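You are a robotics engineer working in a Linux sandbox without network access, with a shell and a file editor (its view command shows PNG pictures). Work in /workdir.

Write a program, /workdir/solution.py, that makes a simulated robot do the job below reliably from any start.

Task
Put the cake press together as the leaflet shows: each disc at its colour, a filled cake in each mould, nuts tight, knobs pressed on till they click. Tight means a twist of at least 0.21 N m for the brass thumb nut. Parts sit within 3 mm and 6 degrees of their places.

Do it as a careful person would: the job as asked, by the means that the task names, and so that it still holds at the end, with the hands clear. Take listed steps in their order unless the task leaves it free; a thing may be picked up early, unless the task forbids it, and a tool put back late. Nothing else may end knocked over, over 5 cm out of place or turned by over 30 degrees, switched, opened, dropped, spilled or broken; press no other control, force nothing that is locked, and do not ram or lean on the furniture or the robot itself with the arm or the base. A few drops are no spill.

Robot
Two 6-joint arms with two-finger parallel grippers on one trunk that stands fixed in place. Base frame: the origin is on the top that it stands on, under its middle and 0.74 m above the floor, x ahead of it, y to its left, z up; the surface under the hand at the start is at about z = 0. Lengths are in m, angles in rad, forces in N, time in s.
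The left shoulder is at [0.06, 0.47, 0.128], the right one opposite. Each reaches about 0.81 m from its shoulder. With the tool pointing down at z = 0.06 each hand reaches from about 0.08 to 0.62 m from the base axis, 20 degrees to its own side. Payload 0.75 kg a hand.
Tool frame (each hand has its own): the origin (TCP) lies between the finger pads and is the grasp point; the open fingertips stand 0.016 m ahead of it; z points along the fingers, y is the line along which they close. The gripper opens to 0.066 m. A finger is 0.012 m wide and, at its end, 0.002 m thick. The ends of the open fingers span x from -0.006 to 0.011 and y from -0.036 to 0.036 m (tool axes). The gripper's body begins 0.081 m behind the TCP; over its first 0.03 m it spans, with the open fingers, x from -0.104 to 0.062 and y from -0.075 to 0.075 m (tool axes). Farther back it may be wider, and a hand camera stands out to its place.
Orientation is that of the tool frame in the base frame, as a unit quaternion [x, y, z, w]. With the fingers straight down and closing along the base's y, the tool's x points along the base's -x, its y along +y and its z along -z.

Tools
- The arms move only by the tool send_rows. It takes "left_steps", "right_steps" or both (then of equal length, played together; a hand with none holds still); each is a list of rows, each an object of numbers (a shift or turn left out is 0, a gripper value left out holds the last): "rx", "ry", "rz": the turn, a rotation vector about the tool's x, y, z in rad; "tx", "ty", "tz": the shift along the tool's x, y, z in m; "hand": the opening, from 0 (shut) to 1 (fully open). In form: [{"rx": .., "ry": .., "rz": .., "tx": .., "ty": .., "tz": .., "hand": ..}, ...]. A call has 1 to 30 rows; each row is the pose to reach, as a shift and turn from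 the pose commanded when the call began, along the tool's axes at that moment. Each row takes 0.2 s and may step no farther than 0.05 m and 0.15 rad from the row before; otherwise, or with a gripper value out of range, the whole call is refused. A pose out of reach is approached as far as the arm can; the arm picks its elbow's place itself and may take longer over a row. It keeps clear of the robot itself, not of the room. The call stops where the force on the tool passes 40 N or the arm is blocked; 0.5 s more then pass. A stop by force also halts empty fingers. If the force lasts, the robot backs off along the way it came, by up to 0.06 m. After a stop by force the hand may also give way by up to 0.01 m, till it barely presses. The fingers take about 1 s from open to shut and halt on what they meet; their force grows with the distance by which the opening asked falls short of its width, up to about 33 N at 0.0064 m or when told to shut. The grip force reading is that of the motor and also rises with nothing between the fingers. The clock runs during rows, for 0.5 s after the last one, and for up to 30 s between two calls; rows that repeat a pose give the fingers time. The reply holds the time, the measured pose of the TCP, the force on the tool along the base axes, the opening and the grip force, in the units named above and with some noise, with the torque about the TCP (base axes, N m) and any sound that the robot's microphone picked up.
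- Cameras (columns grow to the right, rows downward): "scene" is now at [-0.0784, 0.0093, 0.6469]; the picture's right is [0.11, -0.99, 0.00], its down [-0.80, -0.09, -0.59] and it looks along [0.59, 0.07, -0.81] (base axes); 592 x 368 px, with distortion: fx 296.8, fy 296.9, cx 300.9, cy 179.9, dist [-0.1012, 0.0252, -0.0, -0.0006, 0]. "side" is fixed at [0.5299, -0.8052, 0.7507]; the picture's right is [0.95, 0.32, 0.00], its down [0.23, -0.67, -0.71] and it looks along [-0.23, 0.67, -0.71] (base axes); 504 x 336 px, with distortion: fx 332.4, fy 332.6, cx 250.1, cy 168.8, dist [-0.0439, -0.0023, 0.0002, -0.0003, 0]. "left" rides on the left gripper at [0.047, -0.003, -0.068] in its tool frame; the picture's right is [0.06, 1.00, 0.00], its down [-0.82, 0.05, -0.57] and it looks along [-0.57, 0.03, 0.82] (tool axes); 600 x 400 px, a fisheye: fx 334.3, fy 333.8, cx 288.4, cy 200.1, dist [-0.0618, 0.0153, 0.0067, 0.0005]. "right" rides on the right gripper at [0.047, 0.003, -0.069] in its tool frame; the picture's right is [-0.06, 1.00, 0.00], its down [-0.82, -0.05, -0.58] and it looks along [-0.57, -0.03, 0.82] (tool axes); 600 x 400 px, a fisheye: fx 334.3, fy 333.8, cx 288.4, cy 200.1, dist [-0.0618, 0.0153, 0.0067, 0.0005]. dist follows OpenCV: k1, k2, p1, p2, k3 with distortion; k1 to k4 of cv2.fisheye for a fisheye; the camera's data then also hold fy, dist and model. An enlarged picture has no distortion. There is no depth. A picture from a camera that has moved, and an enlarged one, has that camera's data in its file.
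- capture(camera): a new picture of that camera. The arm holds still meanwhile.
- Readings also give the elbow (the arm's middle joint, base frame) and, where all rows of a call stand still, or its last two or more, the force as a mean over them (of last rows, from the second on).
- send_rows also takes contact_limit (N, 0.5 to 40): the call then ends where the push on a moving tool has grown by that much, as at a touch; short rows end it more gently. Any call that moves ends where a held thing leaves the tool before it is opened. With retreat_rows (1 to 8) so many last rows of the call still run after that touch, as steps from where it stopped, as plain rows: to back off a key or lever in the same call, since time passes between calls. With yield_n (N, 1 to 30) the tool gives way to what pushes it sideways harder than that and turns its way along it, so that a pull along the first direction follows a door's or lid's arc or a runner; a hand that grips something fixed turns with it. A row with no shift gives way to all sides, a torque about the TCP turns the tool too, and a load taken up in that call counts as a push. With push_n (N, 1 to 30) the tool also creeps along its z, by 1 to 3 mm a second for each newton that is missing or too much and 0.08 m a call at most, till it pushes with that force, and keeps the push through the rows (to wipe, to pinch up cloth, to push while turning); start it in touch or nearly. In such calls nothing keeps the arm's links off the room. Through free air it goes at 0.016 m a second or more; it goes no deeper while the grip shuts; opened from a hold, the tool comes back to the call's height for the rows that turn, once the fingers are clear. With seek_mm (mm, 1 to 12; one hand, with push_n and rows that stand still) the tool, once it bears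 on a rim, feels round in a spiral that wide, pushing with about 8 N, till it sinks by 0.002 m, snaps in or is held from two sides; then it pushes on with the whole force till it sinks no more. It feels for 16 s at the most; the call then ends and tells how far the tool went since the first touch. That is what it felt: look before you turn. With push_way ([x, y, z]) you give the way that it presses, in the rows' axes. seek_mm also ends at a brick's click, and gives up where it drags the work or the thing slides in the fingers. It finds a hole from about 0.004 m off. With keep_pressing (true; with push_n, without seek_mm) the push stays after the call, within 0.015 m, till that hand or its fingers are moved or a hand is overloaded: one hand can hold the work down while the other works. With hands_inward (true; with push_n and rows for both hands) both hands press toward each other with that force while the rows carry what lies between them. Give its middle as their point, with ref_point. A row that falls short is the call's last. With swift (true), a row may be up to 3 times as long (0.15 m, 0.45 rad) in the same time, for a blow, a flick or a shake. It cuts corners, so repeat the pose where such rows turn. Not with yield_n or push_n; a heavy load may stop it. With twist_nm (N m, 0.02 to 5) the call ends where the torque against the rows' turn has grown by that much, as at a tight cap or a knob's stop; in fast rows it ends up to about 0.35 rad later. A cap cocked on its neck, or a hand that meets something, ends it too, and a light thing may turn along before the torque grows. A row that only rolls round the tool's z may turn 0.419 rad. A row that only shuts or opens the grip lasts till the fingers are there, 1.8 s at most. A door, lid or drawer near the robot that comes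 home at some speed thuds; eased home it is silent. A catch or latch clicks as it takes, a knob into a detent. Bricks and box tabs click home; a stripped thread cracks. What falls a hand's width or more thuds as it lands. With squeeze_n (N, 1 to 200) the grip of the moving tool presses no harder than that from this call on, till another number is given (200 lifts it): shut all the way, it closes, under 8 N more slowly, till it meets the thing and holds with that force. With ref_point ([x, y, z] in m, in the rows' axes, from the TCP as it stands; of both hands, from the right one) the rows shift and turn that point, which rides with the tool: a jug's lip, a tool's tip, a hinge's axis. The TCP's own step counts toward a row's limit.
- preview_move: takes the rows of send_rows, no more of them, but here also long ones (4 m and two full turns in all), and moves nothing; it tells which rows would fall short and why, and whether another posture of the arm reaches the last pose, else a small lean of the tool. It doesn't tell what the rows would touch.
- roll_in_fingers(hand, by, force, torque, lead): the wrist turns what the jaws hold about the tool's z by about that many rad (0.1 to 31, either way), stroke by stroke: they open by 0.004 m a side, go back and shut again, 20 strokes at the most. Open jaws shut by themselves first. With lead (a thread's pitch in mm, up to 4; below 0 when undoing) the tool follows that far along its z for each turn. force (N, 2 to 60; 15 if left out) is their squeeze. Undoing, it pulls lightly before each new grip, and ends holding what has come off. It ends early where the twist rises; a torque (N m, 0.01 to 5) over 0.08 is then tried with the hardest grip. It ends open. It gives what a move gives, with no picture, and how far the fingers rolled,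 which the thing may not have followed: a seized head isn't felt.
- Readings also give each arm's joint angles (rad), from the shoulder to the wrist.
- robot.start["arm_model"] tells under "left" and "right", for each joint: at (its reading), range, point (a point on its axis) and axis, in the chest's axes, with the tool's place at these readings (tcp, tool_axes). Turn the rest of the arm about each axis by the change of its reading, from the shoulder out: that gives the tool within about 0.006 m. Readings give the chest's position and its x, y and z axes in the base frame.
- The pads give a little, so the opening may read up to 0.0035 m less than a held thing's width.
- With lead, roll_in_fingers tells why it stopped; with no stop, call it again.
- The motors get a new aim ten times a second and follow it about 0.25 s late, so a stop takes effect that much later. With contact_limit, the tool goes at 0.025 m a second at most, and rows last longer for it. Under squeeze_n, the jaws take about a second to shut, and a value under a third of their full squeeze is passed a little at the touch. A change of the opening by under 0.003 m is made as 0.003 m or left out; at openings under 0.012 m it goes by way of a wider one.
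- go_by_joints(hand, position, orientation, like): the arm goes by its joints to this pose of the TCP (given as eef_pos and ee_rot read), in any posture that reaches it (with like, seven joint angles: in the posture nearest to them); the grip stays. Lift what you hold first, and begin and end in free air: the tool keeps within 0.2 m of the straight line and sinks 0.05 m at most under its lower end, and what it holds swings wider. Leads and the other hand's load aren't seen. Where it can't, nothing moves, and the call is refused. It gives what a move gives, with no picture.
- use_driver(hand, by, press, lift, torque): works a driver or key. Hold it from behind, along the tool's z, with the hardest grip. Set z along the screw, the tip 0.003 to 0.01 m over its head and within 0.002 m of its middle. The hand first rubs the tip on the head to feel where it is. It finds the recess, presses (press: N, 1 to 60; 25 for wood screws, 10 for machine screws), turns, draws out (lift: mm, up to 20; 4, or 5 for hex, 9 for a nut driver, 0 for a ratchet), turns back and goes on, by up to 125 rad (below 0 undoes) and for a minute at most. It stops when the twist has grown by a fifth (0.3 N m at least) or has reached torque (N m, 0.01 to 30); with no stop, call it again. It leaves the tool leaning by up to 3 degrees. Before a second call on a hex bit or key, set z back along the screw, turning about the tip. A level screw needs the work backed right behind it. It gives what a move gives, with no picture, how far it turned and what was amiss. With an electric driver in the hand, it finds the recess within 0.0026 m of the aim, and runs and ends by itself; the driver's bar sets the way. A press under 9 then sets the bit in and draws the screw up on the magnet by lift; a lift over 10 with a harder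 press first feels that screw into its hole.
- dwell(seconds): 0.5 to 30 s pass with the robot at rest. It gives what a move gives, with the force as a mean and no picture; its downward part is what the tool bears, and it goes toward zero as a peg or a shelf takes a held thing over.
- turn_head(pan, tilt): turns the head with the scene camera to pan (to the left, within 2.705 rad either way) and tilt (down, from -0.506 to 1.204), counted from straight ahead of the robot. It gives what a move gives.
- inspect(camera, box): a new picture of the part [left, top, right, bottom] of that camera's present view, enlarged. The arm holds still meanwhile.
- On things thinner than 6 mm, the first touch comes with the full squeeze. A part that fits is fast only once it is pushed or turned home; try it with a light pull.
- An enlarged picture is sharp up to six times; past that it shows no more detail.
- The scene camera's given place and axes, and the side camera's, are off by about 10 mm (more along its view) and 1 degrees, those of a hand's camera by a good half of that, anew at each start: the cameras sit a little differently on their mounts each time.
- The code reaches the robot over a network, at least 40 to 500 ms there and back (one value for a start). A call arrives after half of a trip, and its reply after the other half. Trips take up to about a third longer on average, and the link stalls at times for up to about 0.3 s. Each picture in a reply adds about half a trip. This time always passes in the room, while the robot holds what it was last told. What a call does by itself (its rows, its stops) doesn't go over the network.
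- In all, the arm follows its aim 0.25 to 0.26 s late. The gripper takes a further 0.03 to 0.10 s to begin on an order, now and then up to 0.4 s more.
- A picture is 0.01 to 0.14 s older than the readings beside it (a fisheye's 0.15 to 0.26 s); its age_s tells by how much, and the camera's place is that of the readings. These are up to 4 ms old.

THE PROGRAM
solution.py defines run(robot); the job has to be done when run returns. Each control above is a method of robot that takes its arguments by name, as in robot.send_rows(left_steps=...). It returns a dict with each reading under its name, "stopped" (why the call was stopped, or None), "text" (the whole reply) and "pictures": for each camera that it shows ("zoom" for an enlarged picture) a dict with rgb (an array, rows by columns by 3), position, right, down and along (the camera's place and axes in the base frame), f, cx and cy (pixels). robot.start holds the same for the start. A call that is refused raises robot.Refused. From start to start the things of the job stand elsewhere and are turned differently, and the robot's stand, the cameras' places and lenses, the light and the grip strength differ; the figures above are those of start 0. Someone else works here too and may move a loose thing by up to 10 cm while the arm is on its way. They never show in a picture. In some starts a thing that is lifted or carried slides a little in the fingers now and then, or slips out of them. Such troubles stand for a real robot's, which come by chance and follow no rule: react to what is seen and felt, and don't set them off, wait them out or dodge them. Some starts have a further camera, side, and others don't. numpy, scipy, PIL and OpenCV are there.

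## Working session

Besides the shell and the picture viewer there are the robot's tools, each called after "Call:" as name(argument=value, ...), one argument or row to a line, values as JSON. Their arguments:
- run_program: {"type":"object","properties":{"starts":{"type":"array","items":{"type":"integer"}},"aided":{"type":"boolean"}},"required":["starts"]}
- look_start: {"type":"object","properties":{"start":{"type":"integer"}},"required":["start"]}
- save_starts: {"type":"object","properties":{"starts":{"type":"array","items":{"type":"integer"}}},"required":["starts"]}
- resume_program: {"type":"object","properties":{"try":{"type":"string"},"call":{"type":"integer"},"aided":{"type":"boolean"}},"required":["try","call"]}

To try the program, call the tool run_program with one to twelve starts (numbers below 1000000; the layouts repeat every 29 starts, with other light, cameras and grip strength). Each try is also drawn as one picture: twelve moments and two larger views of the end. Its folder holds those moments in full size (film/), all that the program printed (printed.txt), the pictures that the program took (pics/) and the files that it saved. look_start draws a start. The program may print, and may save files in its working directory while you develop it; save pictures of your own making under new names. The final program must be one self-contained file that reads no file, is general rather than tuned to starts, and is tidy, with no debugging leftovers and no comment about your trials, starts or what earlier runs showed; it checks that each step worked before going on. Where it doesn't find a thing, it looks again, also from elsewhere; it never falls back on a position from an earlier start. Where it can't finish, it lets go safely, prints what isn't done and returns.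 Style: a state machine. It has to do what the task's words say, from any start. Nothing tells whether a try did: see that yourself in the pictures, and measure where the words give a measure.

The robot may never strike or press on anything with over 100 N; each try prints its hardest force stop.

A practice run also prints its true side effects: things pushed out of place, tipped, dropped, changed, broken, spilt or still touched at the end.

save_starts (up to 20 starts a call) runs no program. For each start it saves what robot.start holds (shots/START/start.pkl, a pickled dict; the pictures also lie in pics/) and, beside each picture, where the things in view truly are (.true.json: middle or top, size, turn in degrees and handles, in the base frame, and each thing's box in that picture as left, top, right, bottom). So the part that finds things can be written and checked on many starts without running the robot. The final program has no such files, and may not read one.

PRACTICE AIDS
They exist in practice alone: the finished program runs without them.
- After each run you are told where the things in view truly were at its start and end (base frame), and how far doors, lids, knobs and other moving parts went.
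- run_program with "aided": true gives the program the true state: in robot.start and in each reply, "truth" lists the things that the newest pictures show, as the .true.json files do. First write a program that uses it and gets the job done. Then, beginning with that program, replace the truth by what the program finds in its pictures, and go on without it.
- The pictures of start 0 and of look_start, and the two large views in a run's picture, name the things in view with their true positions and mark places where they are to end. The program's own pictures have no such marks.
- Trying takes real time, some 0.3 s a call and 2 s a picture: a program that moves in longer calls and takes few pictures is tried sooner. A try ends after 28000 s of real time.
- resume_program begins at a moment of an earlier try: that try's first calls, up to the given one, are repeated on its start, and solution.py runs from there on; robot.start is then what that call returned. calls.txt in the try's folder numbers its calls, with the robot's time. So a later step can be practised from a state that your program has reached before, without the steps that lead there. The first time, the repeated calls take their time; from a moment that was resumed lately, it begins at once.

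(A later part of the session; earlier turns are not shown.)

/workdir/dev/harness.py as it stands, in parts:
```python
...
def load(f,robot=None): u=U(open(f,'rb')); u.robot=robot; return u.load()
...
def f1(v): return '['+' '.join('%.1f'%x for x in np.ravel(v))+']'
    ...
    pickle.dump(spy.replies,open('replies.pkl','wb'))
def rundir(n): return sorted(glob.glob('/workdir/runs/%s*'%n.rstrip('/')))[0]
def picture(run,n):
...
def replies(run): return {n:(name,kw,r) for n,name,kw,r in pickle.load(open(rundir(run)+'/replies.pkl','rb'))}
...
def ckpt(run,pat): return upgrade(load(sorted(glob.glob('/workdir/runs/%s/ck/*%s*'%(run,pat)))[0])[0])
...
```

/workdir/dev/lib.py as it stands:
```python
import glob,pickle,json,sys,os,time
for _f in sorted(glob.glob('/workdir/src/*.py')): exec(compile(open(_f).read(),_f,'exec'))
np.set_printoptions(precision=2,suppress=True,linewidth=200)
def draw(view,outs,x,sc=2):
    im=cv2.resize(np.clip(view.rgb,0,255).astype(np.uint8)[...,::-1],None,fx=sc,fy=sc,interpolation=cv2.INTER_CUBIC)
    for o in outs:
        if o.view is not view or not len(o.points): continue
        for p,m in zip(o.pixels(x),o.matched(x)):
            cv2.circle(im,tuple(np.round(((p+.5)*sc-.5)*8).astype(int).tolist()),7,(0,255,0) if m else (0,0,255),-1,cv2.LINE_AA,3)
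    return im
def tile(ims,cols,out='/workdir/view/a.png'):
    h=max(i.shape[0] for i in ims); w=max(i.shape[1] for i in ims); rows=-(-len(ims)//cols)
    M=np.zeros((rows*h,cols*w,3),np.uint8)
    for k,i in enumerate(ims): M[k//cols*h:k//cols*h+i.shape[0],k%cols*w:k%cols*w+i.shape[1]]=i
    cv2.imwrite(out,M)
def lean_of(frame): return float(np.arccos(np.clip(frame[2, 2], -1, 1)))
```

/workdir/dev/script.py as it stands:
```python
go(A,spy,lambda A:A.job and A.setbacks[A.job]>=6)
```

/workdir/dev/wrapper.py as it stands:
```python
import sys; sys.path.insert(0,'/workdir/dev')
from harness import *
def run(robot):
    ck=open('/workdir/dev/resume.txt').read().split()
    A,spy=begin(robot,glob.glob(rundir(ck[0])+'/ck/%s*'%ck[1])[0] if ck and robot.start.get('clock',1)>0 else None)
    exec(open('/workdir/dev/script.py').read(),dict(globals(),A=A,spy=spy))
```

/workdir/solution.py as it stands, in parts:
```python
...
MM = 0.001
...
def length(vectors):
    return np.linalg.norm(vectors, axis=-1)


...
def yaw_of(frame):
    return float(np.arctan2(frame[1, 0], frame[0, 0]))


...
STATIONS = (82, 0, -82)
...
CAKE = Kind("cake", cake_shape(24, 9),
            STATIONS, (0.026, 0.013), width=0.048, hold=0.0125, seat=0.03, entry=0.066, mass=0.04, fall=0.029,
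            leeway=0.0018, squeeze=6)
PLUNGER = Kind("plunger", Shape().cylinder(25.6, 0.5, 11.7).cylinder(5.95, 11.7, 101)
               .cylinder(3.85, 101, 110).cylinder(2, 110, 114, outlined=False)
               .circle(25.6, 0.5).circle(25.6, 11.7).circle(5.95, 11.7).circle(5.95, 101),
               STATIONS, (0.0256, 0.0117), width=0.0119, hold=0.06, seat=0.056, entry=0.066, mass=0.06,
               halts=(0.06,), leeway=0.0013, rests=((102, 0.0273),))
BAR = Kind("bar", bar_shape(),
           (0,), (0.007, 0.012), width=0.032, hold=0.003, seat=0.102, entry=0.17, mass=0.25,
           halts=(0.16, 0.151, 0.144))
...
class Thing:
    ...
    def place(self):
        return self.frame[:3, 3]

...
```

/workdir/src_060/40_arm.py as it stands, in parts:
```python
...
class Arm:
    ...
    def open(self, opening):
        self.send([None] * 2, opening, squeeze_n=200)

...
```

Call:
run_program(
  starts=[130,132,134,135,136,137,139,140,143,116,117,119],
)

```text
start 130: the program ran to its end; ended at 2297 s after 1152 calls; force stops 0; side effects: none; picture: runs/061_start130/film.png
truly, at the start (base frame, m): red pattern disc middle [0.41, 0.218, 0.007], turned -55.0 degrees; tall ring mould middle [0.317, 0.428, 0.025], turned 170.0 degrees; filled cake middle [0.267, -0.314, 0.017], turned -100.0 degrees; plunger middle [0.057, -0.253, 0.057], turned -93.0 degrees; yellow pattern disc middle [0.539, 0.314, 0.007], turned -112.0 degrees; tall ring mould middle [0.395, 0.542, 0.025], turned -169.0 degrees; filled cake middle [0.341, -0.328, 0.017], turned -30.0 degrees; plunger middle [0.369, -0.207, 0.057], turned -86.0 degrees; green pattern disc middle [0.295, 0.296, 0.007], turned 110.0 degrees; tall ring mould middle [0.516, 0.398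, 0.025], turned 89.0 degrees; filled cake middle [0.415, -0.342, 0.017], turned 40.0 degrees; plunger middle [0.429, -0.083, 0.057], turned 114.0 degrees; guide bar middle [0.208, 0.065, 0.006], turned -90.0 degrees; black knob middle [0.148, 0.199, 0.014], turned -115.0 degrees; black knob middle [0.09, 0.337, 0.014], turned -64.0 degrees; black knob middle [0.213, 0.387, 0.014], turned 172.0 degrees
truly, at the end (base frame, m): red pattern disc middle [0.301, 0.147, 0.023], turned -60.0 degrees; tall ring mould middle [0.301, 0.146, 0.041], turned 121.0 degrees; filled cake middle [0.301, 0.064, 0.043], turned -65.0 degrees; plunger middle [0.3, -0.018, 0.113], turned -124.0 degrees; yellow pattern disc middle [0.3, 0.065, 0.023], turned -81.0 degrees; tall ring mould middle [0.3, -0.018, 0.041], turned 120.0 degrees; filled cake middle [0.301, -0.018, 0.043], turned -6.0 degrees; plunger middle [0.3, 0.145, 0.113], turned -15.0 degrees; green pattern disc middle [0.3, -0.017, 0.023], turned 60.0 degrees; tall ring mould middle [0.299, 0.065, 0.041], turned 38.0 degrees; filled cake middle [0.302, 0.145, 0.043], turned -93.0 degrees; plunger middle [0.3, 0.066, 0.113], turned 164.0 degrees; guide bar middle [0.299, 0.065, 0.108], turned -90.0 degrees; black knob middle [0.3, 0.145, 0.171], turned -75.0 degrees; black knob middle [0.3, -0.018, 0.171], turned -94.0 degrees; black knob middle [0.299, 0.066, 0.171], turned 151.0 degrees

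start 132: the program ran to its end; ended at 2577 s after 1162 calls; force stops 0; side effects: none; picture: runs/061_start132/film.png
truly, at the start (base frame, m): red pattern disc middle [0.21, 0.137, 0.007], turned 95.0 degrees; tall ring mould middle [0.184, 0.347, 0.025], turned 32.0 degrees; filled cake middle [0.281, -0.485, 0.017], turned -80.0 degrees; plunger middle [0.382, -0.168, 0.057], turned -143.0 degrees; yellow pattern disc middle [0.334, 0.193, 0.007], turned -120.0 degrees; tall ring mould middle [0.281, 0.327, 0.025], turned -145.0 degrees; filled cake middle [0.355, -0.473, 0.017], turned -10.0 degrees; plunger middle [0.345, 0.06, 0.057], turned -113.0 degrees; green pattern disc middle [0.238, 0.225, 0.007], turned 49.0 degrees; tall ring mould middle [0.451, 0.294, 0.025], turned 140.0 degrees; filled cake middle [0.429, -0.46, 0.017], turned 60.0 degrees; plunger middle [0.076, -0.326, 0.057], turned -172.0 degrees; guide bar middle [0.152, -0.075, 0.006], turned -94.0 degrees; black knob middle [0.048, 0.095, 0.014], turned 132.0 degrees; black knob middle [0.026, 0.176, 0.014], turned 38.0 degrees; black knob middle [0.064, 0.276, 0.014], turned -96.0 degrees
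truly, at the end (base frame, m): red pattern disc middle [0.25, -0.003, 0.023], turned -71.0 degrees; tall ring mould middle [0.251, -0.083, 0.041], turned 2.0 degrees; filled cake middle [0.253, -0.165, 0.043], turned -8.0 degrees; plunger middle [0.251, -0.004, 0.113], turned -115.0 degrees; yellow pattern disc middle [0.25, -0.084, 0.023], turned -148.0 degrees; tall ring mould middle [0.25, -0.004, 0.041], turned -175.0 degrees; filled cake middle [0.251, -0.083, 0.043], turned 49.0 degrees; plunger middle [0.251, -0.165, 0.113], turned -165.0 degrees; green pattern disc middle [0.251, -0.167, 0.023], turned -30.0 degrees; tall ring mould middle [0.251, -0.166, 0.041], turned 30.0 degrees; filled cake middle [0.251, -0.003, 0.043], turned 132.0 degrees; plunger middle [0.251, -0.084, 0.113], turned 159.0 degrees; guide bar middle [0.25, -0.085, 0.108], turned -90.0 degrees; black knob middle [0.251, -0.084, 0.171], turned 62.0 degrees; black knob middle [0.251, -0.165, 0.171], turned 3.0 degrees; black knob middle [0.251, -0.004, 0.171], turned -26.0 degrees
Setback in APPROACH: the mould is not where it was

start 134: the program crashed; ended at 1928 s after 964 calls; force stops 0; side effects: press knob is still touched; picture: runs/061_start134/film.png
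truly, at the start (base frame, m): red pattern disc middle [0.312, 0.223, 0.007], turned -96.0 degrees; tall ring mould middle [0.301, 0.393, 0.025], turned 167.0 degrees; filled cake middle [0.221, -0.429, 0.017], turned -89.0 degrees; plunger middle [0.101, -0.339, 0.057], turned -52.0 degrees; yellow pattern disc middle [0.388, 0.109, 0.007], turned -4.0 degrees; tall ring mould middle [0.299, 0.311, 0.025], turned -90.0 degrees; filled cake middle [0.296, -0.427, 0.017], turned -19.0 degrees; plunger middle [0.387, -0.119, 0.057], turned -82.0 degrees; green pattern disc middle [0.205, 0.221, 0.007], turned -114.0 degrees; tall ring mould middle [0.417, 0.362, 0.025], turned -93.0 degrees; filled cake middle [0.371, -0.426, 0.017], turned 51.0 degrees; plunger middle [0.35, -0.271, 0.057], turned 155.0 degrees; guide bar middle [0.123, -0.009, 0.006], turned -96.0 degrees; black knob middle [-0.012, 0.124, 0.014], turned -41.0 degrees; black knob middle [0.185, 0.298, 0.014], turned 180.0 degrees; black knob middle [-0.061, 0.243, 0.014], turned -8.0 degrees
truly, at the end (base frame, m): red pattern disc middle [0.25, 0.046, 0.023], turned -97.0 degrees; tall ring mould middle [0.25, -0.035, 0.041], turned 117.0 degrees; filled cake middle [0.249, -0.116, 0.043], turned -43.0 degrees; plunger middle [0.25, -0.117, 0.113], turned -62.0 degrees; yellow pattern disc middle [0.25, -0.035, 0.023], turned -21.0 degrees; tall ring mould middle [0.25, 0.047, 0.041], turned -122.0 degrees; filled cake middle [0.252, 0.046, 0.043], turned 38.0 degrees; plunger middle [0.251, 0.047, 0.113], turned -64.0 degrees; green pattern disc middle [0.25, -0.117, 0.023], turned -124.0 degrees; tall ring mould middle [0.25, -0.118, 0.041], turned 167.0 degrees; filled cake middle [0.251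, -0.037, 0.043], turned 113.0 degrees; plunger middle [0.25, -0.035, 0.113], turned -162.0 degrees; guide bar middle [0.25, -0.036, 0.108], turned -90.0 degrees; black knob middle [0.098, 0.061, 0.388], turned 9.0 degrees; black knob middle [0.25, -0.035, 0.171], turned 141.0 degrees; black knob middle [0.251, 0.047, 0.171], turned 89.0 degrees
Setback in GRASP: the fingers missed the cake
Traceback (most recent call last):
  File "solution.py", line 2452, in run
    assembly.step()
    ~~~~~~~~~~~~~^^
  File "solution.py", line 1887, in step
    self.state = getattr(self, self.state.name.lower())()
                 ~~~~~~~~~~~~~~~~~~~~~~~~~~~~~~~~~~~~~~^^
  File "solution.py", line 2188, in carry
    self.travel(arm, stance.gate, legs)
    ~~~~~~~~~~~^^^^^^^^^^^^^^^^^^^^^^^^
  File "solution.py", line 1911, in travel
    arm.follow(np.vstack(plan_way(arm, goal, self.bench.things + hands)[:legs]))
                         ~~~~~~~~^^^^^^^^^^^^^^^^^^^^^^^^^^^^^^^^^^^^^^
  File "solution.py", line 1829, in plan_way
    room, way = max(ways, key=lambda way: way[0])
                ~~~^^^^^^^^^^^^^^^^^^^^^^^^^^^^^^
ValueError: max() iterable argument is empty

start 135: the program ran to its end; ended at 2070 s after 1103 calls; force stops 0; side effects: none; picture: runs/061_start135/film.png
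truly, at the start (base frame, m): red pattern disc middle [0.415, 0.21, 0.007], turned 40.0 degrees; tall ring mould middle [0.277, 0.383, 0.025], turned 21.0 degrees; filled cake middle [0.232, -0.46, 0.017], turned -88.0 degrees; plunger middle [0.43, -0.041, 0.057], turned -138.0 degrees; yellow pattern disc middle [0.408, 0.077, 0.007], turned 127.0 degrees; tall ring mould middle [0.272, 0.292, 0.025], turned -106.0 degrees; filled cake middle [0.307, -0.457, 0.017], turned -18.0 degrees; plunger middle [0.11, -0.327, 0.057], turned -1.0 degrees; green pattern disc middle [0.328, 0.2, 0.007], turned -146.0 degrees; tall ring mould middle [0.449, 0.315, 0.025], turned -38.0 degrees; filled cake middle [0.382, -0.454, 0.017], turned 52.0 degrees; plunger middle [0.407, -0.217, 0.057], turned 179.0 degrees; guide bar middle [0.097, 0.05, 0.006], turned -84.0 degrees; black knob middle [0.211, 0.215, 0.014], turned 90.0 degrees; black knob middle [0.07, 0.262, 0.014], turned -163.0 degrees; black knob middle [0.155, 0.271, 0.014], turned 167.0 degrees
truly, at the end (base frame, m): red pattern disc middle [0.301, 0.047, 0.023], turned 31.0 degrees; tall ring mould middle [0.299, -0.035, 0.041], turned 120.0 degrees; filled cake middle [0.3, -0.117, 0.043], turned -40.0 degrees; plunger middle [0.301, -0.116, 0.113], turned -128.0 degrees; yellow pattern disc middle [0.3, -0.034, 0.023], turned 120.0 degrees; tall ring mould middle [0.301, 0.048, 0.041], turned -127.0 degrees; filled cake middle [0.299, -0.034, 0.043], turned 35.0 degrees; plunger middle [0.3, -0.035, 0.113], turned -10.0 degrees; green pattern disc middle [0.301, -0.118, 0.023], turned 161.0 degrees; tall ring mould middle [0.3, -0.117, 0.041], turned -109.0 degrees; filled cake middle [0.299, 0.047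, 0.043], turned 125.0 degrees; plunger middle [0.301, 0.049, 0.113], turned -161.0 degrees; guide bar middle [0.3, -0.035, 0.108], turned 90.0 degrees; black knob middle [0.301, -0.116, 0.171], turned 40.0 degrees; black knob middle [0.3, -0.035, 0.171], turned 178.0 degrees; black knob middle [0.301, 0.049, 0.171], turned 176.0 degrees

start 136: the program ran to its end; ended at 1919 s after 1050 calls; force stops 0; side effects: none; picture: runs/061_start136/film.png
truly, at the start (base frame, m): red pattern disc middle [0.388, 0.285, 0.007], turned 10.0 degrees; tall ring mould middle [0.359, 0.514, 0.025], turned 132.0 degrees; filled cake middle [0.274, -0.336, 0.017], turned -101.0 degrees; plunger middle [0.565, -0.296, 0.057], turned 50.0 degrees; yellow pattern disc middle [0.425, 0.186, 0.007], turned -19.0 degrees; tall ring mould middle [0.367, 0.373, 0.025], turned -88.0 degrees; filled cake middle [0.347, -0.35, 0.017], turned -31.0 degrees; plunger middle [0.217, -0.188, 0.057], turned -67.0 degrees; green pattern disc middle [0.282, 0.297, 0.007], turned 77.0 degrees; tall ring mould middle [0.638, 0.388, 0.025], turned 5.0 degrees; filled cake middle [0.421, -0.365, 0.017], turned 39.0 degrees; plunger middle [0.557, -0.201, 0.057], turned 108.0 degrees; guide bar middle [0.422, -0.037, 0.006], turned -89.0 degrees; black knob middle [0.211, 0.298, 0.014], turned -121.0 degrees; black knob middle [0.13, 0.288, 0.014], turned -79.0 degrees; black knob middle [0.227, 0.445, 0.014], turned -85.0 degrees
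truly, at the end (base frame, m): red pattern disc middle [0.301, 0.147, 0.023], turned -13.0 degrees; tall ring mould middle [0.3, 0.146, 0.041], turned 62.0 degrees; filled cake middle [0.3, 0.145, 0.043], turned 95.0 degrees; plunger middle [0.3, 0.064, 0.113], turned 131.0 degrees; yellow pattern disc middle [0.301, 0.065, 0.023], turned -39.0 degrees; tall ring mould middle [0.3, 0.065, 0.041], turned -117.0 degrees; filled cake middle [0.3, 0.065, 0.043], turned 28.0 degrees; plunger middle [0.299, 0.146, 0.113], turned -15.0 degrees; green pattern disc middle [0.3, -0.018, 0.023], turned 27.0 degrees; tall ring mould middle [0.301, -0.017, 0.041], turned -25.0 degrees; filled cake middle [0.3, -0.017, 0.043], turned 76.0 degrees; plunger middle [0.3, -0.017, 0.113], turned 168.0 degrees; guide bar middle [0.3, 0.065, 0.108], turned -90.0 degrees; black knob middle [0.3, -0.017, 0.171], turned -131.0 degrees; black knob middle [0.3, 0.064, 0.171], turned -59.0 degrees; black knob middle [0.299, 0.146, 0.171], turned -105.0 degrees
Setback in APPROACH: the mould is not where it was

start 137: the program ran to its end; ended at 2505 s after 1305 calls; force stops 0; side effects: none; picture: runs/061_start137/film.png
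truly, at the start (base frame, m): red pattern disc middle [0.281, 0.292, 0.007], turned -97.0 degrees; tall ring mould middle [0.169, 0.365, 0.025], turned -61.0 degrees; filled cake middle [0.293, -0.527, 0.017], turned -73.0 degrees; plunger middle [0.034, -0.312, 0.057], turned 112.0 degrees; yellow pattern disc middle [0.371, 0.236, 0.007], turned -31.0 degrees; tall ring mould middle [0.444, 0.385, 0.025], turned 166.0 degrees; filled cake middle [0.364, -0.505, 0.017], turned -3.0 degrees; plunger middle [0.451, -0.165, 0.057], turned -90.0 degrees; green pattern disc middle [0.351, 0.129, 0.007], turned -103.0 degrees; tall ring mould middle [0.53, 0.281, 0.025], turned 140.0 degrees; filled cake middle [0.436, -0.483, 0.017], turned 67.0 degrees; plunger middle [0.44, -0.028, 0.057], turned 180.0 degrees; guide bar middle [0.148, -0.06, 0.006], turned -70.0 degrees; black knob middle [0.246, 0.127, 0.014], turned -76.0 degrees; black knob middle [0.183, 0.135, 0.014], turned -126.0 degrees; black knob middle [0.039, 0.215, 0.014], turned -112.0 degrees
truly, at the end (base frame, m): red pattern disc middle [0.3, -0.004, 0.023], turned -176.0 degrees; tall ring mould middle [0.302, -0.167, 0.041], turned -100.0 degrees; filled cake middle [0.302, -0.083, 0.043], turned -1.0 degrees; plunger middle [0.3, -0.085, 0.113], turned 74.0 degrees; yellow pattern disc middle [0.3, -0.084, 0.023], turned -57.0 degrees; tall ring mould middle [0.3, -0.085, 0.041], turned 95.0 degrees; filled cake middle [0.3, -0.168, 0.043], turned 50.0 degrees; plunger middle [0.299, -0.003, 0.113], turned -72.0 degrees; green pattern disc middle [0.301, -0.167, 0.023], turned 158.0 degrees; tall ring mould middle [0.3, -0.003, 0.041], turned 98.0 degrees; filled cake middle [0.299,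 -0.003, 0.043], turned 128.0 degrees; plunger middle [0.301, -0.166, 0.113], turned 0.0 degrees; guide bar middle [0.3, -0.086, 0.108], turned -90.0 degrees; black knob middle [0.301, -0.166, 0.171], turned -28.0 degrees; black knob middle [0.299, -0.003, 0.171], turned -163.0 degrees; black knob middle [0.3, -0.085, 0.171], turned -133.0 degrees
Setback in APPROACH: the disc is not where it was
Setback in CARRY: the disc is not in the fingers as it was
Setback in CARRY: the disc is not in the fingers as it was
Setback in CARRY: the cake is not in the fingers as it was
Setback in CARRY: the cake is not in the fingers as it was
Setback in CARRY: the right arm was stopped: stopped in row 9 (right hand): the held thing left the tool; the commanded pose is now the measured one
Setback in LOWER: the bar does not go down into its place

start 139: the program ran to its end; ended at 2004 s after 1101 calls; force stops 0; side effects: none; picture: runs/061_start139/film.png
truly, at the start (base frame, m): red pattern disc middle [0.324, 0.206, 0.007], turned 163.0 degrees; tall ring mould middle [0.222, 0.417, 0.025], turned -89.0 degrees; filled cake middle [0.215, -0.351, 0.017], turned -91.0 degrees; plunger middle [0.133, -0.228, 0.057], turned 43.0 degrees; yellow pattern disc middle [0.406, 0.21, 0.007], turned -162.0 degrees; tall ring mould middle [0.374, 0.306, 0.025], turned -76.0 degrees; filled cake middle [0.29, -0.353, 0.017], turned -21.0 degrees; plunger middle [0.233, -0.226, 0.057], turned -109.0 degrees; green pattern disc middle [0.288, 0.309, 0.007], turned -126.0 degrees; tall ring mould middle [0.528, 0.316, 0.025], turned 23.0 degrees; filled cake middle [0.365, -0.354, 0.017], turned 49.0 degrees; plunger middle [0.419, -0.235, 0.057], turned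 -20.0 degrees; guide bar middle [0.377, -0.025, 0.006], turned -99.0 degrees; black knob middle [0.112, 0.215, 0.014], turned 42.0 degrees; black knob middle [0.059, 0.304, 0.014], turned -89.0 degrees; black knob middle [0.187, 0.354, 0.014], turned -87.0 degrees
truly, at the end (base frame, m): red pattern disc middle [0.251, 0.097, 0.023], turned 122.0 degrees; tall ring mould middle [0.25, 0.097, 0.041], turned -133.0 degrees; filled cake middle [0.251, 0.014, 0.043], turned -63.0 degrees; plunger middle [0.25, 0.015, 0.113], turned 45.0 degrees; yellow pattern disc middle [0.25, 0.014, 0.023], turned 167.0 degrees; tall ring mould middle [0.251, -0.066, 0.041], turned -116.0 degrees; filled cake middle [0.252, -0.067, 0.043], turned 17.0 degrees; plunger middle [0.252, -0.066, 0.113], turned -101.0 degrees; green pattern disc middle [0.25, -0.066, 0.023], turned -146.0 degrees; tall ring mould middle [0.25, 0.015, 0.041], turned -28.0 degrees; filled cake middle [0.252, 0.097, 0.043], turned 96.0 degrees; plunger middle [0.25, 0.096, 0.113], turned 44.0 degrees; guide bar middle [0.251, 0.014, 0.108], turned -90.0 degrees; black knob middle [0.25, 0.096, 0.171], turned 104.0 degrees; black knob middle [0.252, -0.066, 0.171], turned -108.0 degrees; black knob middle [0.25, 0.015, 0.171], turned -35.0 degrees

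start 140: the program ran to its end; ended at 1811 s after 981 calls; force stops 0; side effects: none; picture: runs/061_start140/film.png
truly, at the start (base frame, m): red pattern disc middle [0.367, 0.31, 0.007], turned 30.0 degrees; tall ring mould middle [0.284, 0.435, 0.025], turned -69.0 degrees; filled cake middle [0.408, -0.277, 0.017], turned -124.0 degrees; plunger middle [0.419, 0.024, 0.057], turned 57.0 degrees; yellow pattern disc middle [0.438, 0.184, 0.007], turned 91.0 degrees; tall ring mould middle [0.372, 0.413, 0.025], turned -86.0 degrees; filled cake middle [0.47, -0.32, 0.017], turned -54.0 degrees; plunger middle [0.126, -0.308, 0.057], turned 80.0 degrees; green pattern disc middle [0.247, 0.353, 0.007], turned -97.0 degrees; tall ring mould middle [0.536, 0.346, 0.025], turned -96.0 degrees; filled cake middle [0.532, -0.362, 0.017], turned 16.0 degrees; plunger middle [0.424, -0.096, 0.057], turned -22.0 degrees; guide bar middle [0.208, 0.065, 0.006], turned -90.0 degrees; black knob middle [0.21, 0.257, 0.014], turned -90.0 degrees; black knob middle [0.081, 0.176, 0.014], turned -170.0 degrees; black knob middle [0.07, 0.304, 0.014], turned 89.0 degrees
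truly, at the end (base frame, m): red pattern disc middle [0.301, 0.147, 0.023], turned 12.0 degrees; tall ring mould middle [0.301, 0.146, 0.041], turned -119.0 degrees; filled cake middle [0.3, -0.018, 0.043], turned -93.0 degrees; plunger middle [0.301, 0.146, 0.113], turned 57.0 degrees; yellow pattern disc middle [0.3, 0.066, 0.023], turned 70.0 degrees; tall ring mould middle [0.3, 0.065, 0.041], turned -140.0 degrees; filled cake middle [0.301, 0.064, 0.043], turned 4.0 degrees; plunger middle [0.3, 0.064, 0.113], turned 109.0 degrees; green pattern disc middle [0.3, -0.016, 0.023], turned -117.0 degrees; tall ring mould middle [0.3, -0.016, 0.041], turned -157.0 degrees; plunger middle [0.299, -0.017, 0.113], turned -11.0 degrees; guide bar middle [0.301, 0.065, 0.108], turned -90.0 degrees; black knob middle [0.299, -0.017, 0.171], turned -89.0 degrees; black knob middle [0.301, 0.146, 0.171], turned -110.0 degrees; black knob middle [0.3, 0.064, 0.171], turned 142.0 degrees; brass thumb nut middle [0.3, -0.073, 0.123], turned -55.0 degrees

start 143: the program ran to its end; ended at 2021 s after 1092 calls; force stops 0; side effects: none; picture: runs/061_start143/film.png
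truly, at the start (base frame, m): red pattern disc middle [0.4, 0.197, 0.007], turned 122.0 degrees; tall ring mould middle [0.244, 0.334, 0.025], turned 77.0 degrees; filled cake middle [0.299, -0.475, 0.017], turned -74.0 degrees; plunger middle [0.446, -0.07, 0.057], turned -35.0 degrees; yellow pattern disc middle [0.588, 0.208, 0.007], turned 124.0 degrees; tall ring mould middle [0.403, 0.399, 0.025], turned 118.0 degrees; filled cake middle [0.371, -0.455, 0.017], turned -4.0 degrees; plunger middle [0.402, -0.203, 0.057], turned -41.0 degrees; green pattern disc middle [0.306, 0.248, 0.007], turned 150.0 degrees; tall ring mould middle [0.533, 0.352, 0.025], turned 138.0 degrees; filled cake middle [0.443, -0.434, 0.017], turned 66.0 degrees; plunger middle [0.403, -0.316, 0.057], turned 8.0 degrees; guide bar middle [0.185, -0.004, 0.006], turned -105.0 degrees; black knob middle [0.091, 0.166, 0.014], turned -89.0 degrees; black knob middle [0.233, 0.214, 0.014], turned -74.0 degrees; black knob middle [0.135, 0.3, 0.014], turned -56.0 degrees
truly, at the end (base frame, m): red pattern disc middle [0.3, 0.048, 0.023], turned 112.0 degrees; tall ring mould middle [0.301, -0.035, 0.041], turned -94.0 degrees; filled cake middle [0.302, 0.047, 0.043], turned 6.0 degrees; plunger middle [0.301, -0.116, 0.113], turned 120.0 degrees; tall ring mould middle [0.3, 0.047, 0.041], turned 67.0 degrees; filled cake middle [0.3, -0.035, 0.043], turned 66.0 degrees; plunger middle [0.301, 0.048, 0.113], turned -21.0 degrees; green pattern disc middle [0.3, -0.117, 0.023], turned 83.0 degrees; tall ring mould middle [0.301, -0.116, 0.041], turned 38.0 degrees; filled cake middle [0.299, -0.116, 0.043], turned 116.0 degrees; plunger middle [0.301, -0.035, 0.113], turned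 50.0 degrees; guide bar middle [0.3, -0.035, 0.108], turned -90.0 degrees; black knob middle [0.301, 0.048, 0.171], turned -70.0 degrees; black knob middle [0.301, -0.116, 0.171], turned -171.0 degrees; black knob middle [0.301, -0.035, 0.171], turned -96.0 degrees; brass thumb nut middle [0.3, 0.103, 0.123], turned -73.0 degrees

start 116: the program ran to its end; ended at 2126 s after 1130 calls; force stops 0; side effects: none; picture: runs/061_start116/film.png
truly, at the start (base frame, m): red pattern disc middle [0.432, 0.083, 0.007], turned -97.0 degrees; tall ring mould middle [0.248, 0.365, 0.025], turned -105.0 degrees; filled cake middle [0.334, -0.429, 0.017], turned -94.0 degrees; plunger middle [0.3, -0.319, 0.057], turned 101.0 degrees; yellow pattern disc middle [0.472, 0.236, 0.007], turned 8.0 degrees; tall ring mould middle [0.451, 0.395, 0.025], turned 86.0 degrees; filled cake middle [0.409, -0.434, 0.017], turned -24.0 degrees; plunger middle [0.435, -0.232, 0.057], turned 94.0 degrees; green pattern disc middle [0.28, 0.243, 0.007], turned -75.0 degrees; tall ring mould middle [0.483, 0.315, 0.025], turned -84.0 degrees; filled cake middle [0.484, -0.439, 0.017], turned 46.0 degrees; plunger middle [0.429, -0.101, 0.057], turned -151.0 degrees; guide bar middle [0.208, -0.035, 0.006], turned -90.0 degrees; black knob middle [0.194, 0.19, 0.014], turned -74.0 degrees; black knob middle [0.121, 0.198, 0.014], turned 167.0 degrees; black knob middle [0.171, 0.265, 0.014], turned -103.0 degrees
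truly, at the end (base frame, m): tall ring mould middle [0.301, -0.117, 0.041], turned -174.0 degrees; filled cake middle [0.301, 0.048, 0.043], turned -40.0 degrees; plunger middle [0.301, 0.047, 0.113], turned 131.0 degrees; yellow pattern disc middle [0.301, -0.035, 0.023], turned 124.0 degrees; tall ring mould middle [0.3, -0.036, 0.041], turned 34.0 degrees; filled cake middle [0.301, -0.114, 0.043], turned 29.0 degrees; plunger middle [0.301, -0.036, 0.113], turned 123.0 degrees; green pattern disc middle [0.3, -0.116, 0.023], turned -174.0 degrees; tall ring mould middle [0.301, 0.047, 0.041], turned -124.0 degrees; filled cake middle [0.3, -0.035, 0.043], turned 111.0 degrees; plunger middle [0.301, -0.117, 0.113], turned -143.0 degrees; guide bar middle [0.3, -0.035, 0.108], turned -90.0 degrees; black knob middle [0.301, -0.117, 0.171], turned -137.0 degrees; black knob middle [0.301, -0.036, 0.171], turned 136.0 degrees; black knob middle [0.301, 0.047, 0.171], turned -94.0 degrees; brass thumb nut middle [0.3, -0.173, 0.123], turned -25.0 degrees
Setback in APPROACH: the disc is not where it was

start 117: the program ran to its end; ended at 1896 s after 1024 calls; force stops 0; side effects: none; picture: runs/061_start117/film.png
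truly, at the start (base frame, m): red pattern disc middle [0.44, 0.087, 0.007], turned -108.0 degrees; tall ring mould middle [0.314, 0.372, 0.025], turned -97.0 degrees; filled cake middle [0.279, -0.364, 0.017], turned -85.0 degrees; plunger middle [0.428, -0.189, 0.057], turned 39.0 degrees; yellow pattern disc middle [0.459, 0.282, 0.007], turned -58.0 degrees; tall ring mould middle [0.399, 0.373, 0.025], turned 87.0 degrees; filled cake middle [0.353, -0.358, 0.017], turned -15.0 degrees; plunger middle [0.137, -0.091, 0.057], turned -99.0 degrees; green pattern disc middle [0.372, 0.281, 0.007], turned -112.0 degrees; tall ring mould middle [0.59, 0.286, 0.025], turned -105.0 degrees; filled cake middle [0.428, -0.351, 0.017], turned 55.0 degrees; plunger middle [0.539, -0.326, 0.057], turned -134.0 degrees; guide bar middle [0.208, 0.03, 0.006], turned -90.0 degrees; black knob middle [0.112, 0.168, 0.014], turned -59.0 degrees; black knob middle [0.214, 0.274, 0.014], turned -115.0 degrees; black knob middle [0.098, 0.343, 0.014], turned 29.0 degrees
truly, at the end (base frame, m): red pattern disc middle [0.301, 0.097, 0.023], turned -108.0 degrees; tall ring mould middle [0.3, 0.096, 0.041], turned -138.0 degrees; filled cake middle [0.3, 0.017, 0.043], turned -56.0 degrees; plunger middle [0.301, 0.015, 0.113], turned -151.0 degrees; tall ring mould middle [0.301, 0.015, 0.041], turned 47.0 degrees; filled cake middle [0.299, 0.097, 0.043], turned 36.0 degrees; plunger middle [0.299, 0.096, 0.113], turned -82.0 degrees; green pattern disc middle [0.3, -0.066, 0.023], turned -166.0 degrees; tall ring mould middle [0.301, -0.066, 0.041], turned -76.0 degrees; filled cake middle [0.301, -0.067, 0.043], turned 101.0 degrees; plunger middle [0.301, -0.066, 0.113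], turned -96.0 degrees; guide bar middle [0.3, 0.015, 0.108], turned -90.0 degrees; black knob middle [0.299, 0.096, 0.171], turned -19.0 degrees; black knob middle [0.301, 0.015, 0.171], turned -145.0 degrees; black knob middle [0.301, -0.066, 0.171], turned -1.0 degrees; brass thumb nut middle [0.3, 0.153, 0.123], turned 157.0 degrees
Setback in APPROACH: the disc is not where it was
Setback in APPROACH: the plunger is not where it was

start 119: the program ran to its end; ended at 2076 s after 1150 calls; force stops 0; side effects: none; picture: runs/061_start119/film.png
truly, at the start (base frame, m): red pattern disc middle [0.367, 0.238, 0.007], turned -98.0 degrees; tall ring mould middle [0.27, 0.36, 0.025], turned 88.0 degrees; filled cake middle [0.329, -0.391, 0.017], turned -100.0 degrees; plunger middle [0.12, 0.042, 0.057], turned 84.0 degrees; yellow pattern disc middle [0.398, 0.12, 0.007], turned 101.0 degrees; tall ring mould middle [0.386, 0.349, 0.025], turned -37.0 degrees; filled cake middle [0.403, -0.403, 0.017], turned -30.0 degrees; plunger middle [0.131, -0.143, 0.057], turned 51.0 degrees; green pattern disc middle [0.231, 0.243, 0.007], turned -79.0 degrees; tall ring mould middle [0.456, 0.259, 0.025], turned 93.0 degrees; filled cake middle [0.477, -0.416, 0.017], turned 40.0 degrees; plunger middle [0.445, -0.08, 0.057], turned 21.0 degrees; guide bar middle [0.208, 0.027, 0.006], turned -90.0 degrees; black knob middle [0.116, 0.135, 0.014], turned -9.0 degrees; black knob middle [0.087, 0.239, 0.014], turned 152.0 degrees; black knob middle [0.174, 0.345, 0.014], turned 65.0 degrees
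truly, at the end (base frame, m): red pattern disc middle [0.3, 0.047, 0.023], turned -117.0 degrees; tall ring mould middle [0.301, -0.117, 0.041], turned 19.0 degrees; filled cake middle [0.3, -0.119, 0.043], turned -68.0 degrees; plunger middle [0.3, 0.047, 0.113], turned 105.0 degrees; tall ring mould middle [0.3, 0.047, 0.041], turned -76.0 degrees; filled cake middle [0.299, 0.049, 0.043], turned 26.0 degrees; plunger middle [0.301, -0.034, 0.113], turned 31.0 degrees; tall ring mould middle [0.3, -0.035, 0.041], turned -87.0 degrees; filled cake middle [0.3, -0.036, 0.043], turned 92.0 degrees; plunger middle [0.301, -0.116, 0.113], turned -111.0 degrees; guide bar middle [0.3, -0.034, 0.108], turned -90.0 degrees; black knob middle [0.3, 0.047, 0.171], turned 23.0 degrees; black knob middle [0.301, -0.034, 0.171], turned 135.0 degrees; black knob middle [0.301, -0.116, 0.171], turned -16.0 degrees; brass thumb nut middle [0.3, 0.103, 0.123], turned 38.0 degrees; brass thumb nut middle [0.3, -0.173, 0.123], turned -151.0 degrees
Setback in APPROACH: the disc is not where it was
```

```bash
cd /workdir/dev && cp wrapper.py ../solution.py && cat > cd2.py <<'E'
"""cd2.py RUNS: cake offset (true) through the run"""
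from harness import *
for d in sorted(sum([glob.glob('/workdir/runs/%s*'%a) for a in sys.argv[1:]],[])):
    run=d.split('/')[-1]; R=replies(run); A=ckpt(run,'END'); px=round(A.bench.plate.place[0]/.05)*.05; py=round((A.bench.plate.place[1]-.015)/.05)*.05+.015
    acc={}; 
    for f in sorted(glob.glob(d+'/ck/*ACCEPT*')):
        B=load(f)[0]; acc[B.job]=(int(os.path.basename(f)[:4]),B.nudges,B.transfer.part.place[:2]-B.transfer.goal[:2,3])
    print(run,'plate err',f1((A.bench.plate.place[:2]-(px,py))*1e3),'yaw %.1f mrad'%(yaw_of(A.bench.plate.frame)*1e3))
    for i in range(3):
        if (CAKE,i) not in acc: continue
        c=np.array([px,py+STATIONS[i]*MM])
        def tr(n,name='cake'):
            for k in range(n,0,-1):
                T=[t for t in R[k][2].get('truth') or [] if name in t['name'] and length(t['centre'][:2]-c)<0.02]
                if T: return '%d,%d'%tuple(np.round((T[0]['centre'][:2]-c)*1e3))
        n,nu,m=acc[CAKE,i]
        print('  n%d seen %s true %s (mould %s) | plunger %s | bar %s | end %s (mould %s)'%(nu,f1(m*1e3),tr(n),tr(n,'mould'),*[tr(acc[j][0]) if j in acc else '-' for j in ((PLUNGER,i),(BAR,0))],tr(max(R)),tr(max(R),'mould')))
E
python cd2.py 058 060
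```

```text
058_start17 plate err [-0.8 0.4] yaw 0.8 mrad
  n1 seen [0.6 -0.9] true 0,0 (mould 0,1) | plunger 0,0 | bar 0,0 | end 0,1 (mould 0,0)
  n1 seen [-0.7 0.2] true -1,-1 (mould 0,0) | plunger -1,-1 | bar -1,-1 | end 0,-1 (mould 0,0)
  n1 seen [0.8 -0.2] true 0,-1 (mould 0,1) | plunger 0,-1 | bar 0,-1 | end 0,-1 (mould 0,0)
058_start2 plate err [-0.6 0.2] yaw 0.3 mrad
  n1 seen [0.3 -0.6] true 0,0 (mould 0,1) | plunger 1,-1 | bar 1,-1 | end 1,-2 (mould 1,-1)
  n1 seen [1.1 -1.0] true 2,-1 (mould 0,1) | plunger 2,-1 | bar 2,-1 | end 2,-1 (mould 0,0)
  n0 seen [0.1 -0.5] true 1,-2 (mould -1,-1) | plunger 1,-2 | bar 1,-2 | end 2,-1 (mould 1,1)
058_start20 plate err [-0.6 -0.1] yaw -0.2 mrad
  n1 seen [1.6 0.6] true 1,0 (mould -1,1) | plunger 1,0 | bar 1,0 | end 1,0 (mould 0,1)
  n1 seen [-1.2 -0.0] true -2,1 (mould 0,1) | plunger -1,0 | bar -1,0 | end -1,0 (mould 1,0)
  n1 seen [1.0 0.4] true 1,0 (mould 0,0) | plunger 1,-2 | bar 1,-2 | end 1,-2 (mould 0,-2)
058_start23 plate err [-0.5 0.1] yaw -0.1 mrad
  n1 seen [0.6 -1.3] true 0,-1 (mould 1,0) | plunger 1,-1 | bar 1,-1 | end 1,-1 (mould 0,0)
  n1 seen [-0.0 0.9] true 1,0 (mould -1,-1) | plunger 1,0 | bar 1,0 | end 1,0 (mould 0,0)
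  n1 seen [-0.8 1.1] true 0,0 (mould 0,-1) | plunger 1,1 | bar 1,1 | end 1,1 (mould 0,0)
058_start25 plate err [-0.7 -0.1] yaw -0.1 mrad
  n1 seen [1.5 -0.8] true 1,-1 (mould -1,0) | plunger 1,0 | bar 1,0 | end 1,-2 (mould 0,-1)
  n1 seen [-0.6 -0.6] true -1,0 (mould 1,1) | plunger -1,0 | bar -1,0 | end -1,1 (mould 0,1)
  n1 seen [-0.5 0.3] true -1,-1 (mould -1,-1) | plunger 0,0 | bar 0,0 | end 0,0 (mould 0,1)
058_start27 plate err [-0.8 -0.0] yaw 0.6 mrad
  n1 seen [0.6 -0.1] true 1,1 (mould -2,0) | plunger 1,1 | bar - | end 1,1 (mould -1,0)
  n1 seen [0.6 0.4] true 0,1 (mould 1,-1) | plunger 0,1 | bar - | end 0,1 (mould 0,-1)
  n1 seen [-0.8 0.9] true -1,0 (mould 0,-1) | plunger - | bar - | end -1,0 (mould -1,-2)
060_start10 plate err [-0.6 -0.2] yaw -0.1 mrad
  n1 seen [0.2 0.9] true -1,2 (mould 1,0) | plunger -1,2 | bar -1,2 | end 0,1 (mould 0,0)
  n1 seen [1.1 -1.3] true 2,-1 (mould 0,0) | plunger 2,0 | bar 2,-1 | end 2,0 (mould 0,1)
  n1 seen [-0.1 -0.3] true 0,0 (mould 1,-2) | plunger 0,1 | bar 0,1 | end 1,1 (mould 0,1)
060_start12 plate err [-0.6 -0.1] yaw -0.5 mrad
  n1 seen [1.0 -0.8] true 1,0 (mould -1,0) | plunger 1,0 | bar 1,0 | end 2,-1 (mould 0,-2)
  n1 seen [0.2 1.2] true 0,1 (mould -1,0) | plunger 0,1 | bar 0,1 | end 1,0 (mould 0,-1)
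  n2 seen [-0.0 1.6] true 0,1 (mould 0,-1) | plunger 0,1 | bar 0,1 | end 1,1 (mould 1,0)
060_start13 plate err [-0.6 0.0] yaw 0.2 mrad
  n1 seen [1.1 0.8] true 0,1 (mould 1,0) | plunger 0,2 | bar 0,2 | end 0,2 (mould 0,1)
  n1 seen [1.2 1.0] true 1,0 (mould 0,-1) | plunger 1,0 | bar 1,0 | end 1,0 (mould 0,-1)
  n1 seen [-0.1 -0.1] true -1,0 (mould 1,-1) | plunger -1,0 | bar -1,0 | end -1,1 (mould 1,1)
060_start5 plate err [-0.6 0.2] yaw 0.4 mrad
  n1 seen [1.1 -1.3] true 1,0 (mould -1,0) | plunger 1,0 | bar 1,0 | end 1,1 (mould 0,0)
  n1 seen [-1.1 0.5] true -1,0 (mould 0,-2) | plunger -1,0 | bar -1,0 | end -1,0 (mould 0,0)
  n0 seen [0.5 0.0] true 0,0 (mould 0,-1) | plunger 0,0 | bar 0,0 | end 1,0 (mould 1,0)
060_start6 plate err [-0.6 0.1] yaw 0.6 mrad
  n1 seen [-0.5 0.5] true -1,1 (mould 1,1) | plunger -1,1 | bar -1,1 | end 0,1 (mould 0,0)
  n2 seen [-0.5 1.6] true 0,1 (mould 0,-1) | plunger 1,2 | bar 1,2 | end 1,2 (mould 1,0)
  n1 seen [0.6 -1.3] true 0,-1 (mould 0,0) | plunger 0,-2 | bar 0,-2 | end 0,-1 (mould 1,0)
060_start7 plate err [-0.5 0.1] yaw -0.1 mrad
  n0 seen [-0.3 0.5] true 0,1 (mould -1,0) | plunger 0,2 | bar 0,2 | end 0,2 (mould 0,0)
  n1 seen [-0.7 0.8] true -1,0 (mould 0,-2) | plunger -1,0 | bar -1,0 | end 0,0 (mould 0,-2)
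  n3 seen [0.6 0.8] true 1,0 (mould 0,0) | plunger 2,0 | bar 2,0 | end 2,0 (mould 0,1)
060_start8 plate err [-0.5 0.2] yaw 0.8 mrad
  n1 seen [0.8 0.7] true 0,0 (mould 0,2) | plunger 0,0 | bar 0,0 | end 1,-1 (mould 0,-1)
  n1 seen [-0.3 -1.1] true 0,-1 (mould 0,0) | plunger 0,-1 | bar 0,-1 | end 1,-1 (mould 0,0)
  n1 seen [0.8 -0.2] true 0,-1 (mould 0,0) | plunger -1,-2 | bar -1,-2 | end 1,-2 (mould 0,0)
060_start9 plate err [-0.6 -0.1] yaw 0.2 mrad
  n1 seen [0.5 -0.2] true 1,0 (mould -1,0) | plunger 1,0 | bar 1,0 | end 1,0 (mould -1,0)
  n1 seen [0.1 0.1] true -1,0 (mould 1,-1) | plunger -1,0 | bar -1,0 | end -1,0 (mould 1,-1)
  n1 seen [-0.1 0.2] true 0,-1 (mould 0,1) | plunger 0,-1 | bar 0,-1 | end 0,-1 (mould 0,0)
```

```bash
cd /workdir/dev; cat mont.py peek.py; python - <<'E'
from harness import *
for run in ('061_start132','061_start116'):
    d=rundir(run); calls=[l.split() for l in open(d+'/calls.txt')]; pc=[c for c in calls if c[3] in('capture','inspect')]
    fs=sorted([f for f in glob.glob(d+'/pics/*.json') if 'true' not in f and not os.path.basename(f).startswith('000')])
    print(run,len(pc),len(fs)); out=[]
    for c,f in zip(pc,fs):
        if 'zoom' in f: continue
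        j=json.load(open(f)); p=np.array(j['position']); a=np.array(j['along']); hit=p+a*(0.05-p[2])/a[2]
        if 230<int(c[0])<560: out.append('%s:%s(%d,%d,z%d)'%(c[0],os.path.basename(f)[:5],hit[0]*1e3,hit[1]*1e3,p[2]*1e3))
    print(' '.join(out))
E
```

```text
import sys,glob,cv2,numpy as np
run=sorted(glob.glob('/workdir/runs/%s*'%sys.argv[1]))[0]
ims=[]
for n in sys.argv[2:]:
    f=glob.glob(run+'/pics/%03d_*.png'%int(n))[0]; im=cv2.resize(cv2.imread(f),(600,400)); cv2.putText(im,n,(5,20),0,.6,(0,255,255),2); ims.append(im)
c=3 if len(ims)>4 else 2
while len(ims)%c: ims.append(0*ims[0])
cv2.imwrite('/workdir/view/a.png',np.vstack([np.hstack(ims[i:i+c]) for i in range(0,len(ims),c)]))
def run(robot):
    r=robot.start
    for t in r.get('truth',[]):
        if any(k in t['name'] for k in('plunger','bar','cake','nut','mould')): print(t['name'],t['centre'],t.get('yaw'),t.get('tilt'))
    for k in('left_eef_pos','left_contact_force','left_moment','left_gripper_width'): print(k,r[k])
061_start132 259 259
261:122_l(338,188,z116) 262:125_l(321,201,z94) 263:129_l(322,201,z95) 264:133_l(408,134,z206) 265:136_l(284,-174,z207) 266:140_l(252,-93,z118) 267:146_l(249,-84,z108) 268:151_l(254,-97,z123) 272:155_l(241,217,z125) 274:158_l(231,227,z105) 278:162_l(231,229,z104) 281:165_l(278,178,z205) 284:169_l(93,-141,z223) 287:172_l(79,-70,z116) 292:177_l(79,-70,z116) 300:186_r(70,-56,z124) 302:189_r(73,-70,z103) 306:193_r(73,-70,z103) 309:196_r(63,-22,z168) 312:200_r(270,-128,z168) 315:203_r(250,-155,z124) 319:207_r(247,-159,z115) 326:211_r(253,-152,z129) 330:218_l(308,308,z161) 332:220_l(296,316,z140) 336:225_l(290,320,z131) 339:228_l(370,276,z265) 342:231_l(303,-91,z267) 345:234_l(265,-29,z159) 351:240_l(261,-23,z151) 361:247_l(268,-34,z168) 379:252_l(216,317,z153) 384:254_l(200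,330,z133) 387:258_l(194,335,z123) 391:261_l(250,291,z196) 394:264_l(280,-167,z197) 397:268_l(265,-128,z154) 400:274_l(260,-115,z143) 406:286_l(267,-132,z158) 416:294_r(357,-425,z184) 479:312_l(479,282,z161) 483:314_l(467,286,z140) 485:319_l(461,290,z133) 492:322_l(535,265,z249) 495:325_l(80,-165,z252) 498:328_l(78,-91,z145) 501:333_l(79,-97,z153) 507:342_r(63,-28,z160) 516:344_r(68,-45,z139) 520:348_r(69,-50,z131) 522:351_r(50,26,z234) 526:355_r(286,-79,z234) 529:358_r(262,-131,z158) 532:362_r(258,-136,z149) 535:369_r(263,-125,z165) 538:373_r(451,-460,z139) 544:375_r(436,-460,z119) 551:380_r(433,-460,z116) 553:383_r(520,-454,z235) 557:386_r(271,89,z237)
061_start116 250 250
255:121_l(474,234,z126) 257:123_l(469,246,z106) 261:128_l(470,245,z106) 264:131_l(481,226,z140) 267:136_l(313,-8,z138) 270:139_l(307,-19,z121) 273:146_l(305,-25,z112) 281:156_l(310,-15,z128) 285:162_l(286,247,z126) 287:164_l(276,254,z105) 291:170_l(276,254,z106) 294:173_l(336,213,z222) 297:176_l(137,-112,z221) 300:180_l(118,-48,z115) 305:185_l(120,-48,z116) 313:195_r(120,-59,z131) 352:215_r(47,-110,z122) 355:218_r(34,-99,z102) 358:227_r(34,-99,z101) 361:230_r(55,-115,z136) 363:233_r(300,-138,z135) 375:237_r(300,-128,z121) 389:243_r(302,-123,z113) 396:250_r(301,-133,z128) 398:258_l(509,310,z162) 402:260_l(498,313,z141) 405:265_l(493,315,z134) 408:268_l(573,294,z266) 411:271_l(358,-20,z266) 413:274_l(320,33,z161) 424:277_l(316,38,z151) 439:290_l(323,28,z170) 443:294_l(485,393,z150) 445:297_l(467,394,z131) 449:301_l(461,394,z123) 452:304_l(525,386,z195) 455:307_l(349,-88,z197) 458:310_l(324,-55,z151) 461:313_l(321,-48,z142) 470:322_l(328,-59,z157) 485:326_l(272,357,z161) 489:328_l(262,363,z141) 491:333_l(258,365,z133) 495:336_l(272,358,z158) 498:339_l(137,-15,z159) 501:342_l(133,-5,z144) 504:347_l(135,-10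,z152) 507:356_r(136,24,z160) 514:358_r(130,11,z140) 518:363_r(128,7,z134) 520:367_r(151,73,z234) 524:370_r(350,-56,z233) 527:373_r(319,-98,z159) 530:376_r(316,-102,z151) 533:386_r(324,-92,z166) 536:391_r(353,-429,z129) 544:393_r(334,-430,z110) 555:397_r(331,-430,z108) 559:400_r(417,-424,z196)
```

```bash
cd /workdir/dev && grep -a "^CHOOSE.*knob 2" -A60 ../runs/060_start8/log.txt | grep -v " ov[0-9]" | cut -c1-140 | head -24
```

```text
CHOOSE #1059 t=1902 cpu=4.9 knob 2 left to [110.0 60.0] from [188.2 281.9 -0.0] lean 0 cost 4.3
  APPROACH #1059 t=1919 cpu=0.3 
  GRASP #1067 t=1926 cpu=0.0 w=30.8 part-goal [77.6 221.3 13.7]
  CARRY #1070 t=1940 cpu=0.8 w=30.8 part-goal [-0.1 -0.1 23.8]
  ALIGN #1079 t=1942 cpu=0.1 w=30.8 part-goal [0.4 -0.1 2.2]
  LOWER #1081 t=1943 cpu=0.0 
  RELEASE #1082 t=1947 cpu=0.0 
  VERIFY #1084 t=1947 cpu=0.1 part-goal [0.3 0.2 0.0] tilt 0.0 TRUE [1.0 0.0 1.5] tilt 0
CHOOSE #1085 t=1947 cpu=1.3 knob 2 right final from [110.3 60.2 0.0] lean 0 cost 0.2
  APPROACH #1085 t=1975 cpu=1.6 
  GRASP #1095 t=1981 cpu=0.0 w=31.1 part-goal [-138.2 227.9 -142.6]
  BRACE_ROD #1098 t=2018 cpu=0.5 w=31.1 part-goal [29.7 -332.3 106.0]
  CARRY #1113 t=2031 cpu=0.7 w=31.1 part-goal [0.7 -0.8 25.0]
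  ALIGN #1122 t=2043 cpu=0.4 w=31.1 part-goal [-1.0 -1.6 17.1]
  LOWER #1132 t=2045 cpu=0.0 
  RELEASE #1133 t=2049 cpu=0.0 
  VERIFY #1135 t=2049 cpu=0.1 part-goal [-2.7 -0.3 2.1] tilt 0.0 TRUE [-1.6 -0.2 3.5] tilt 1
    #1145 send_rows: heard: snap
  PRESS #1136 t=2063 cpu=0.1 
  RELEASE #1146 t=2068 cpu=0.0 
  VERIFY #1149 t=2068 cpu=0.1 part-goal [-1.2 0.4 0.8] tilt 0.0 TRUE [-0.6 -0.2 1.5] tilt 0
  ACCEPT #1150 t=2090 cpu=0.3 
CHOOSE #1158 t=2090 cpu=0.0 
  INSPECT #1158 t=2092 cpu=2.6 
```

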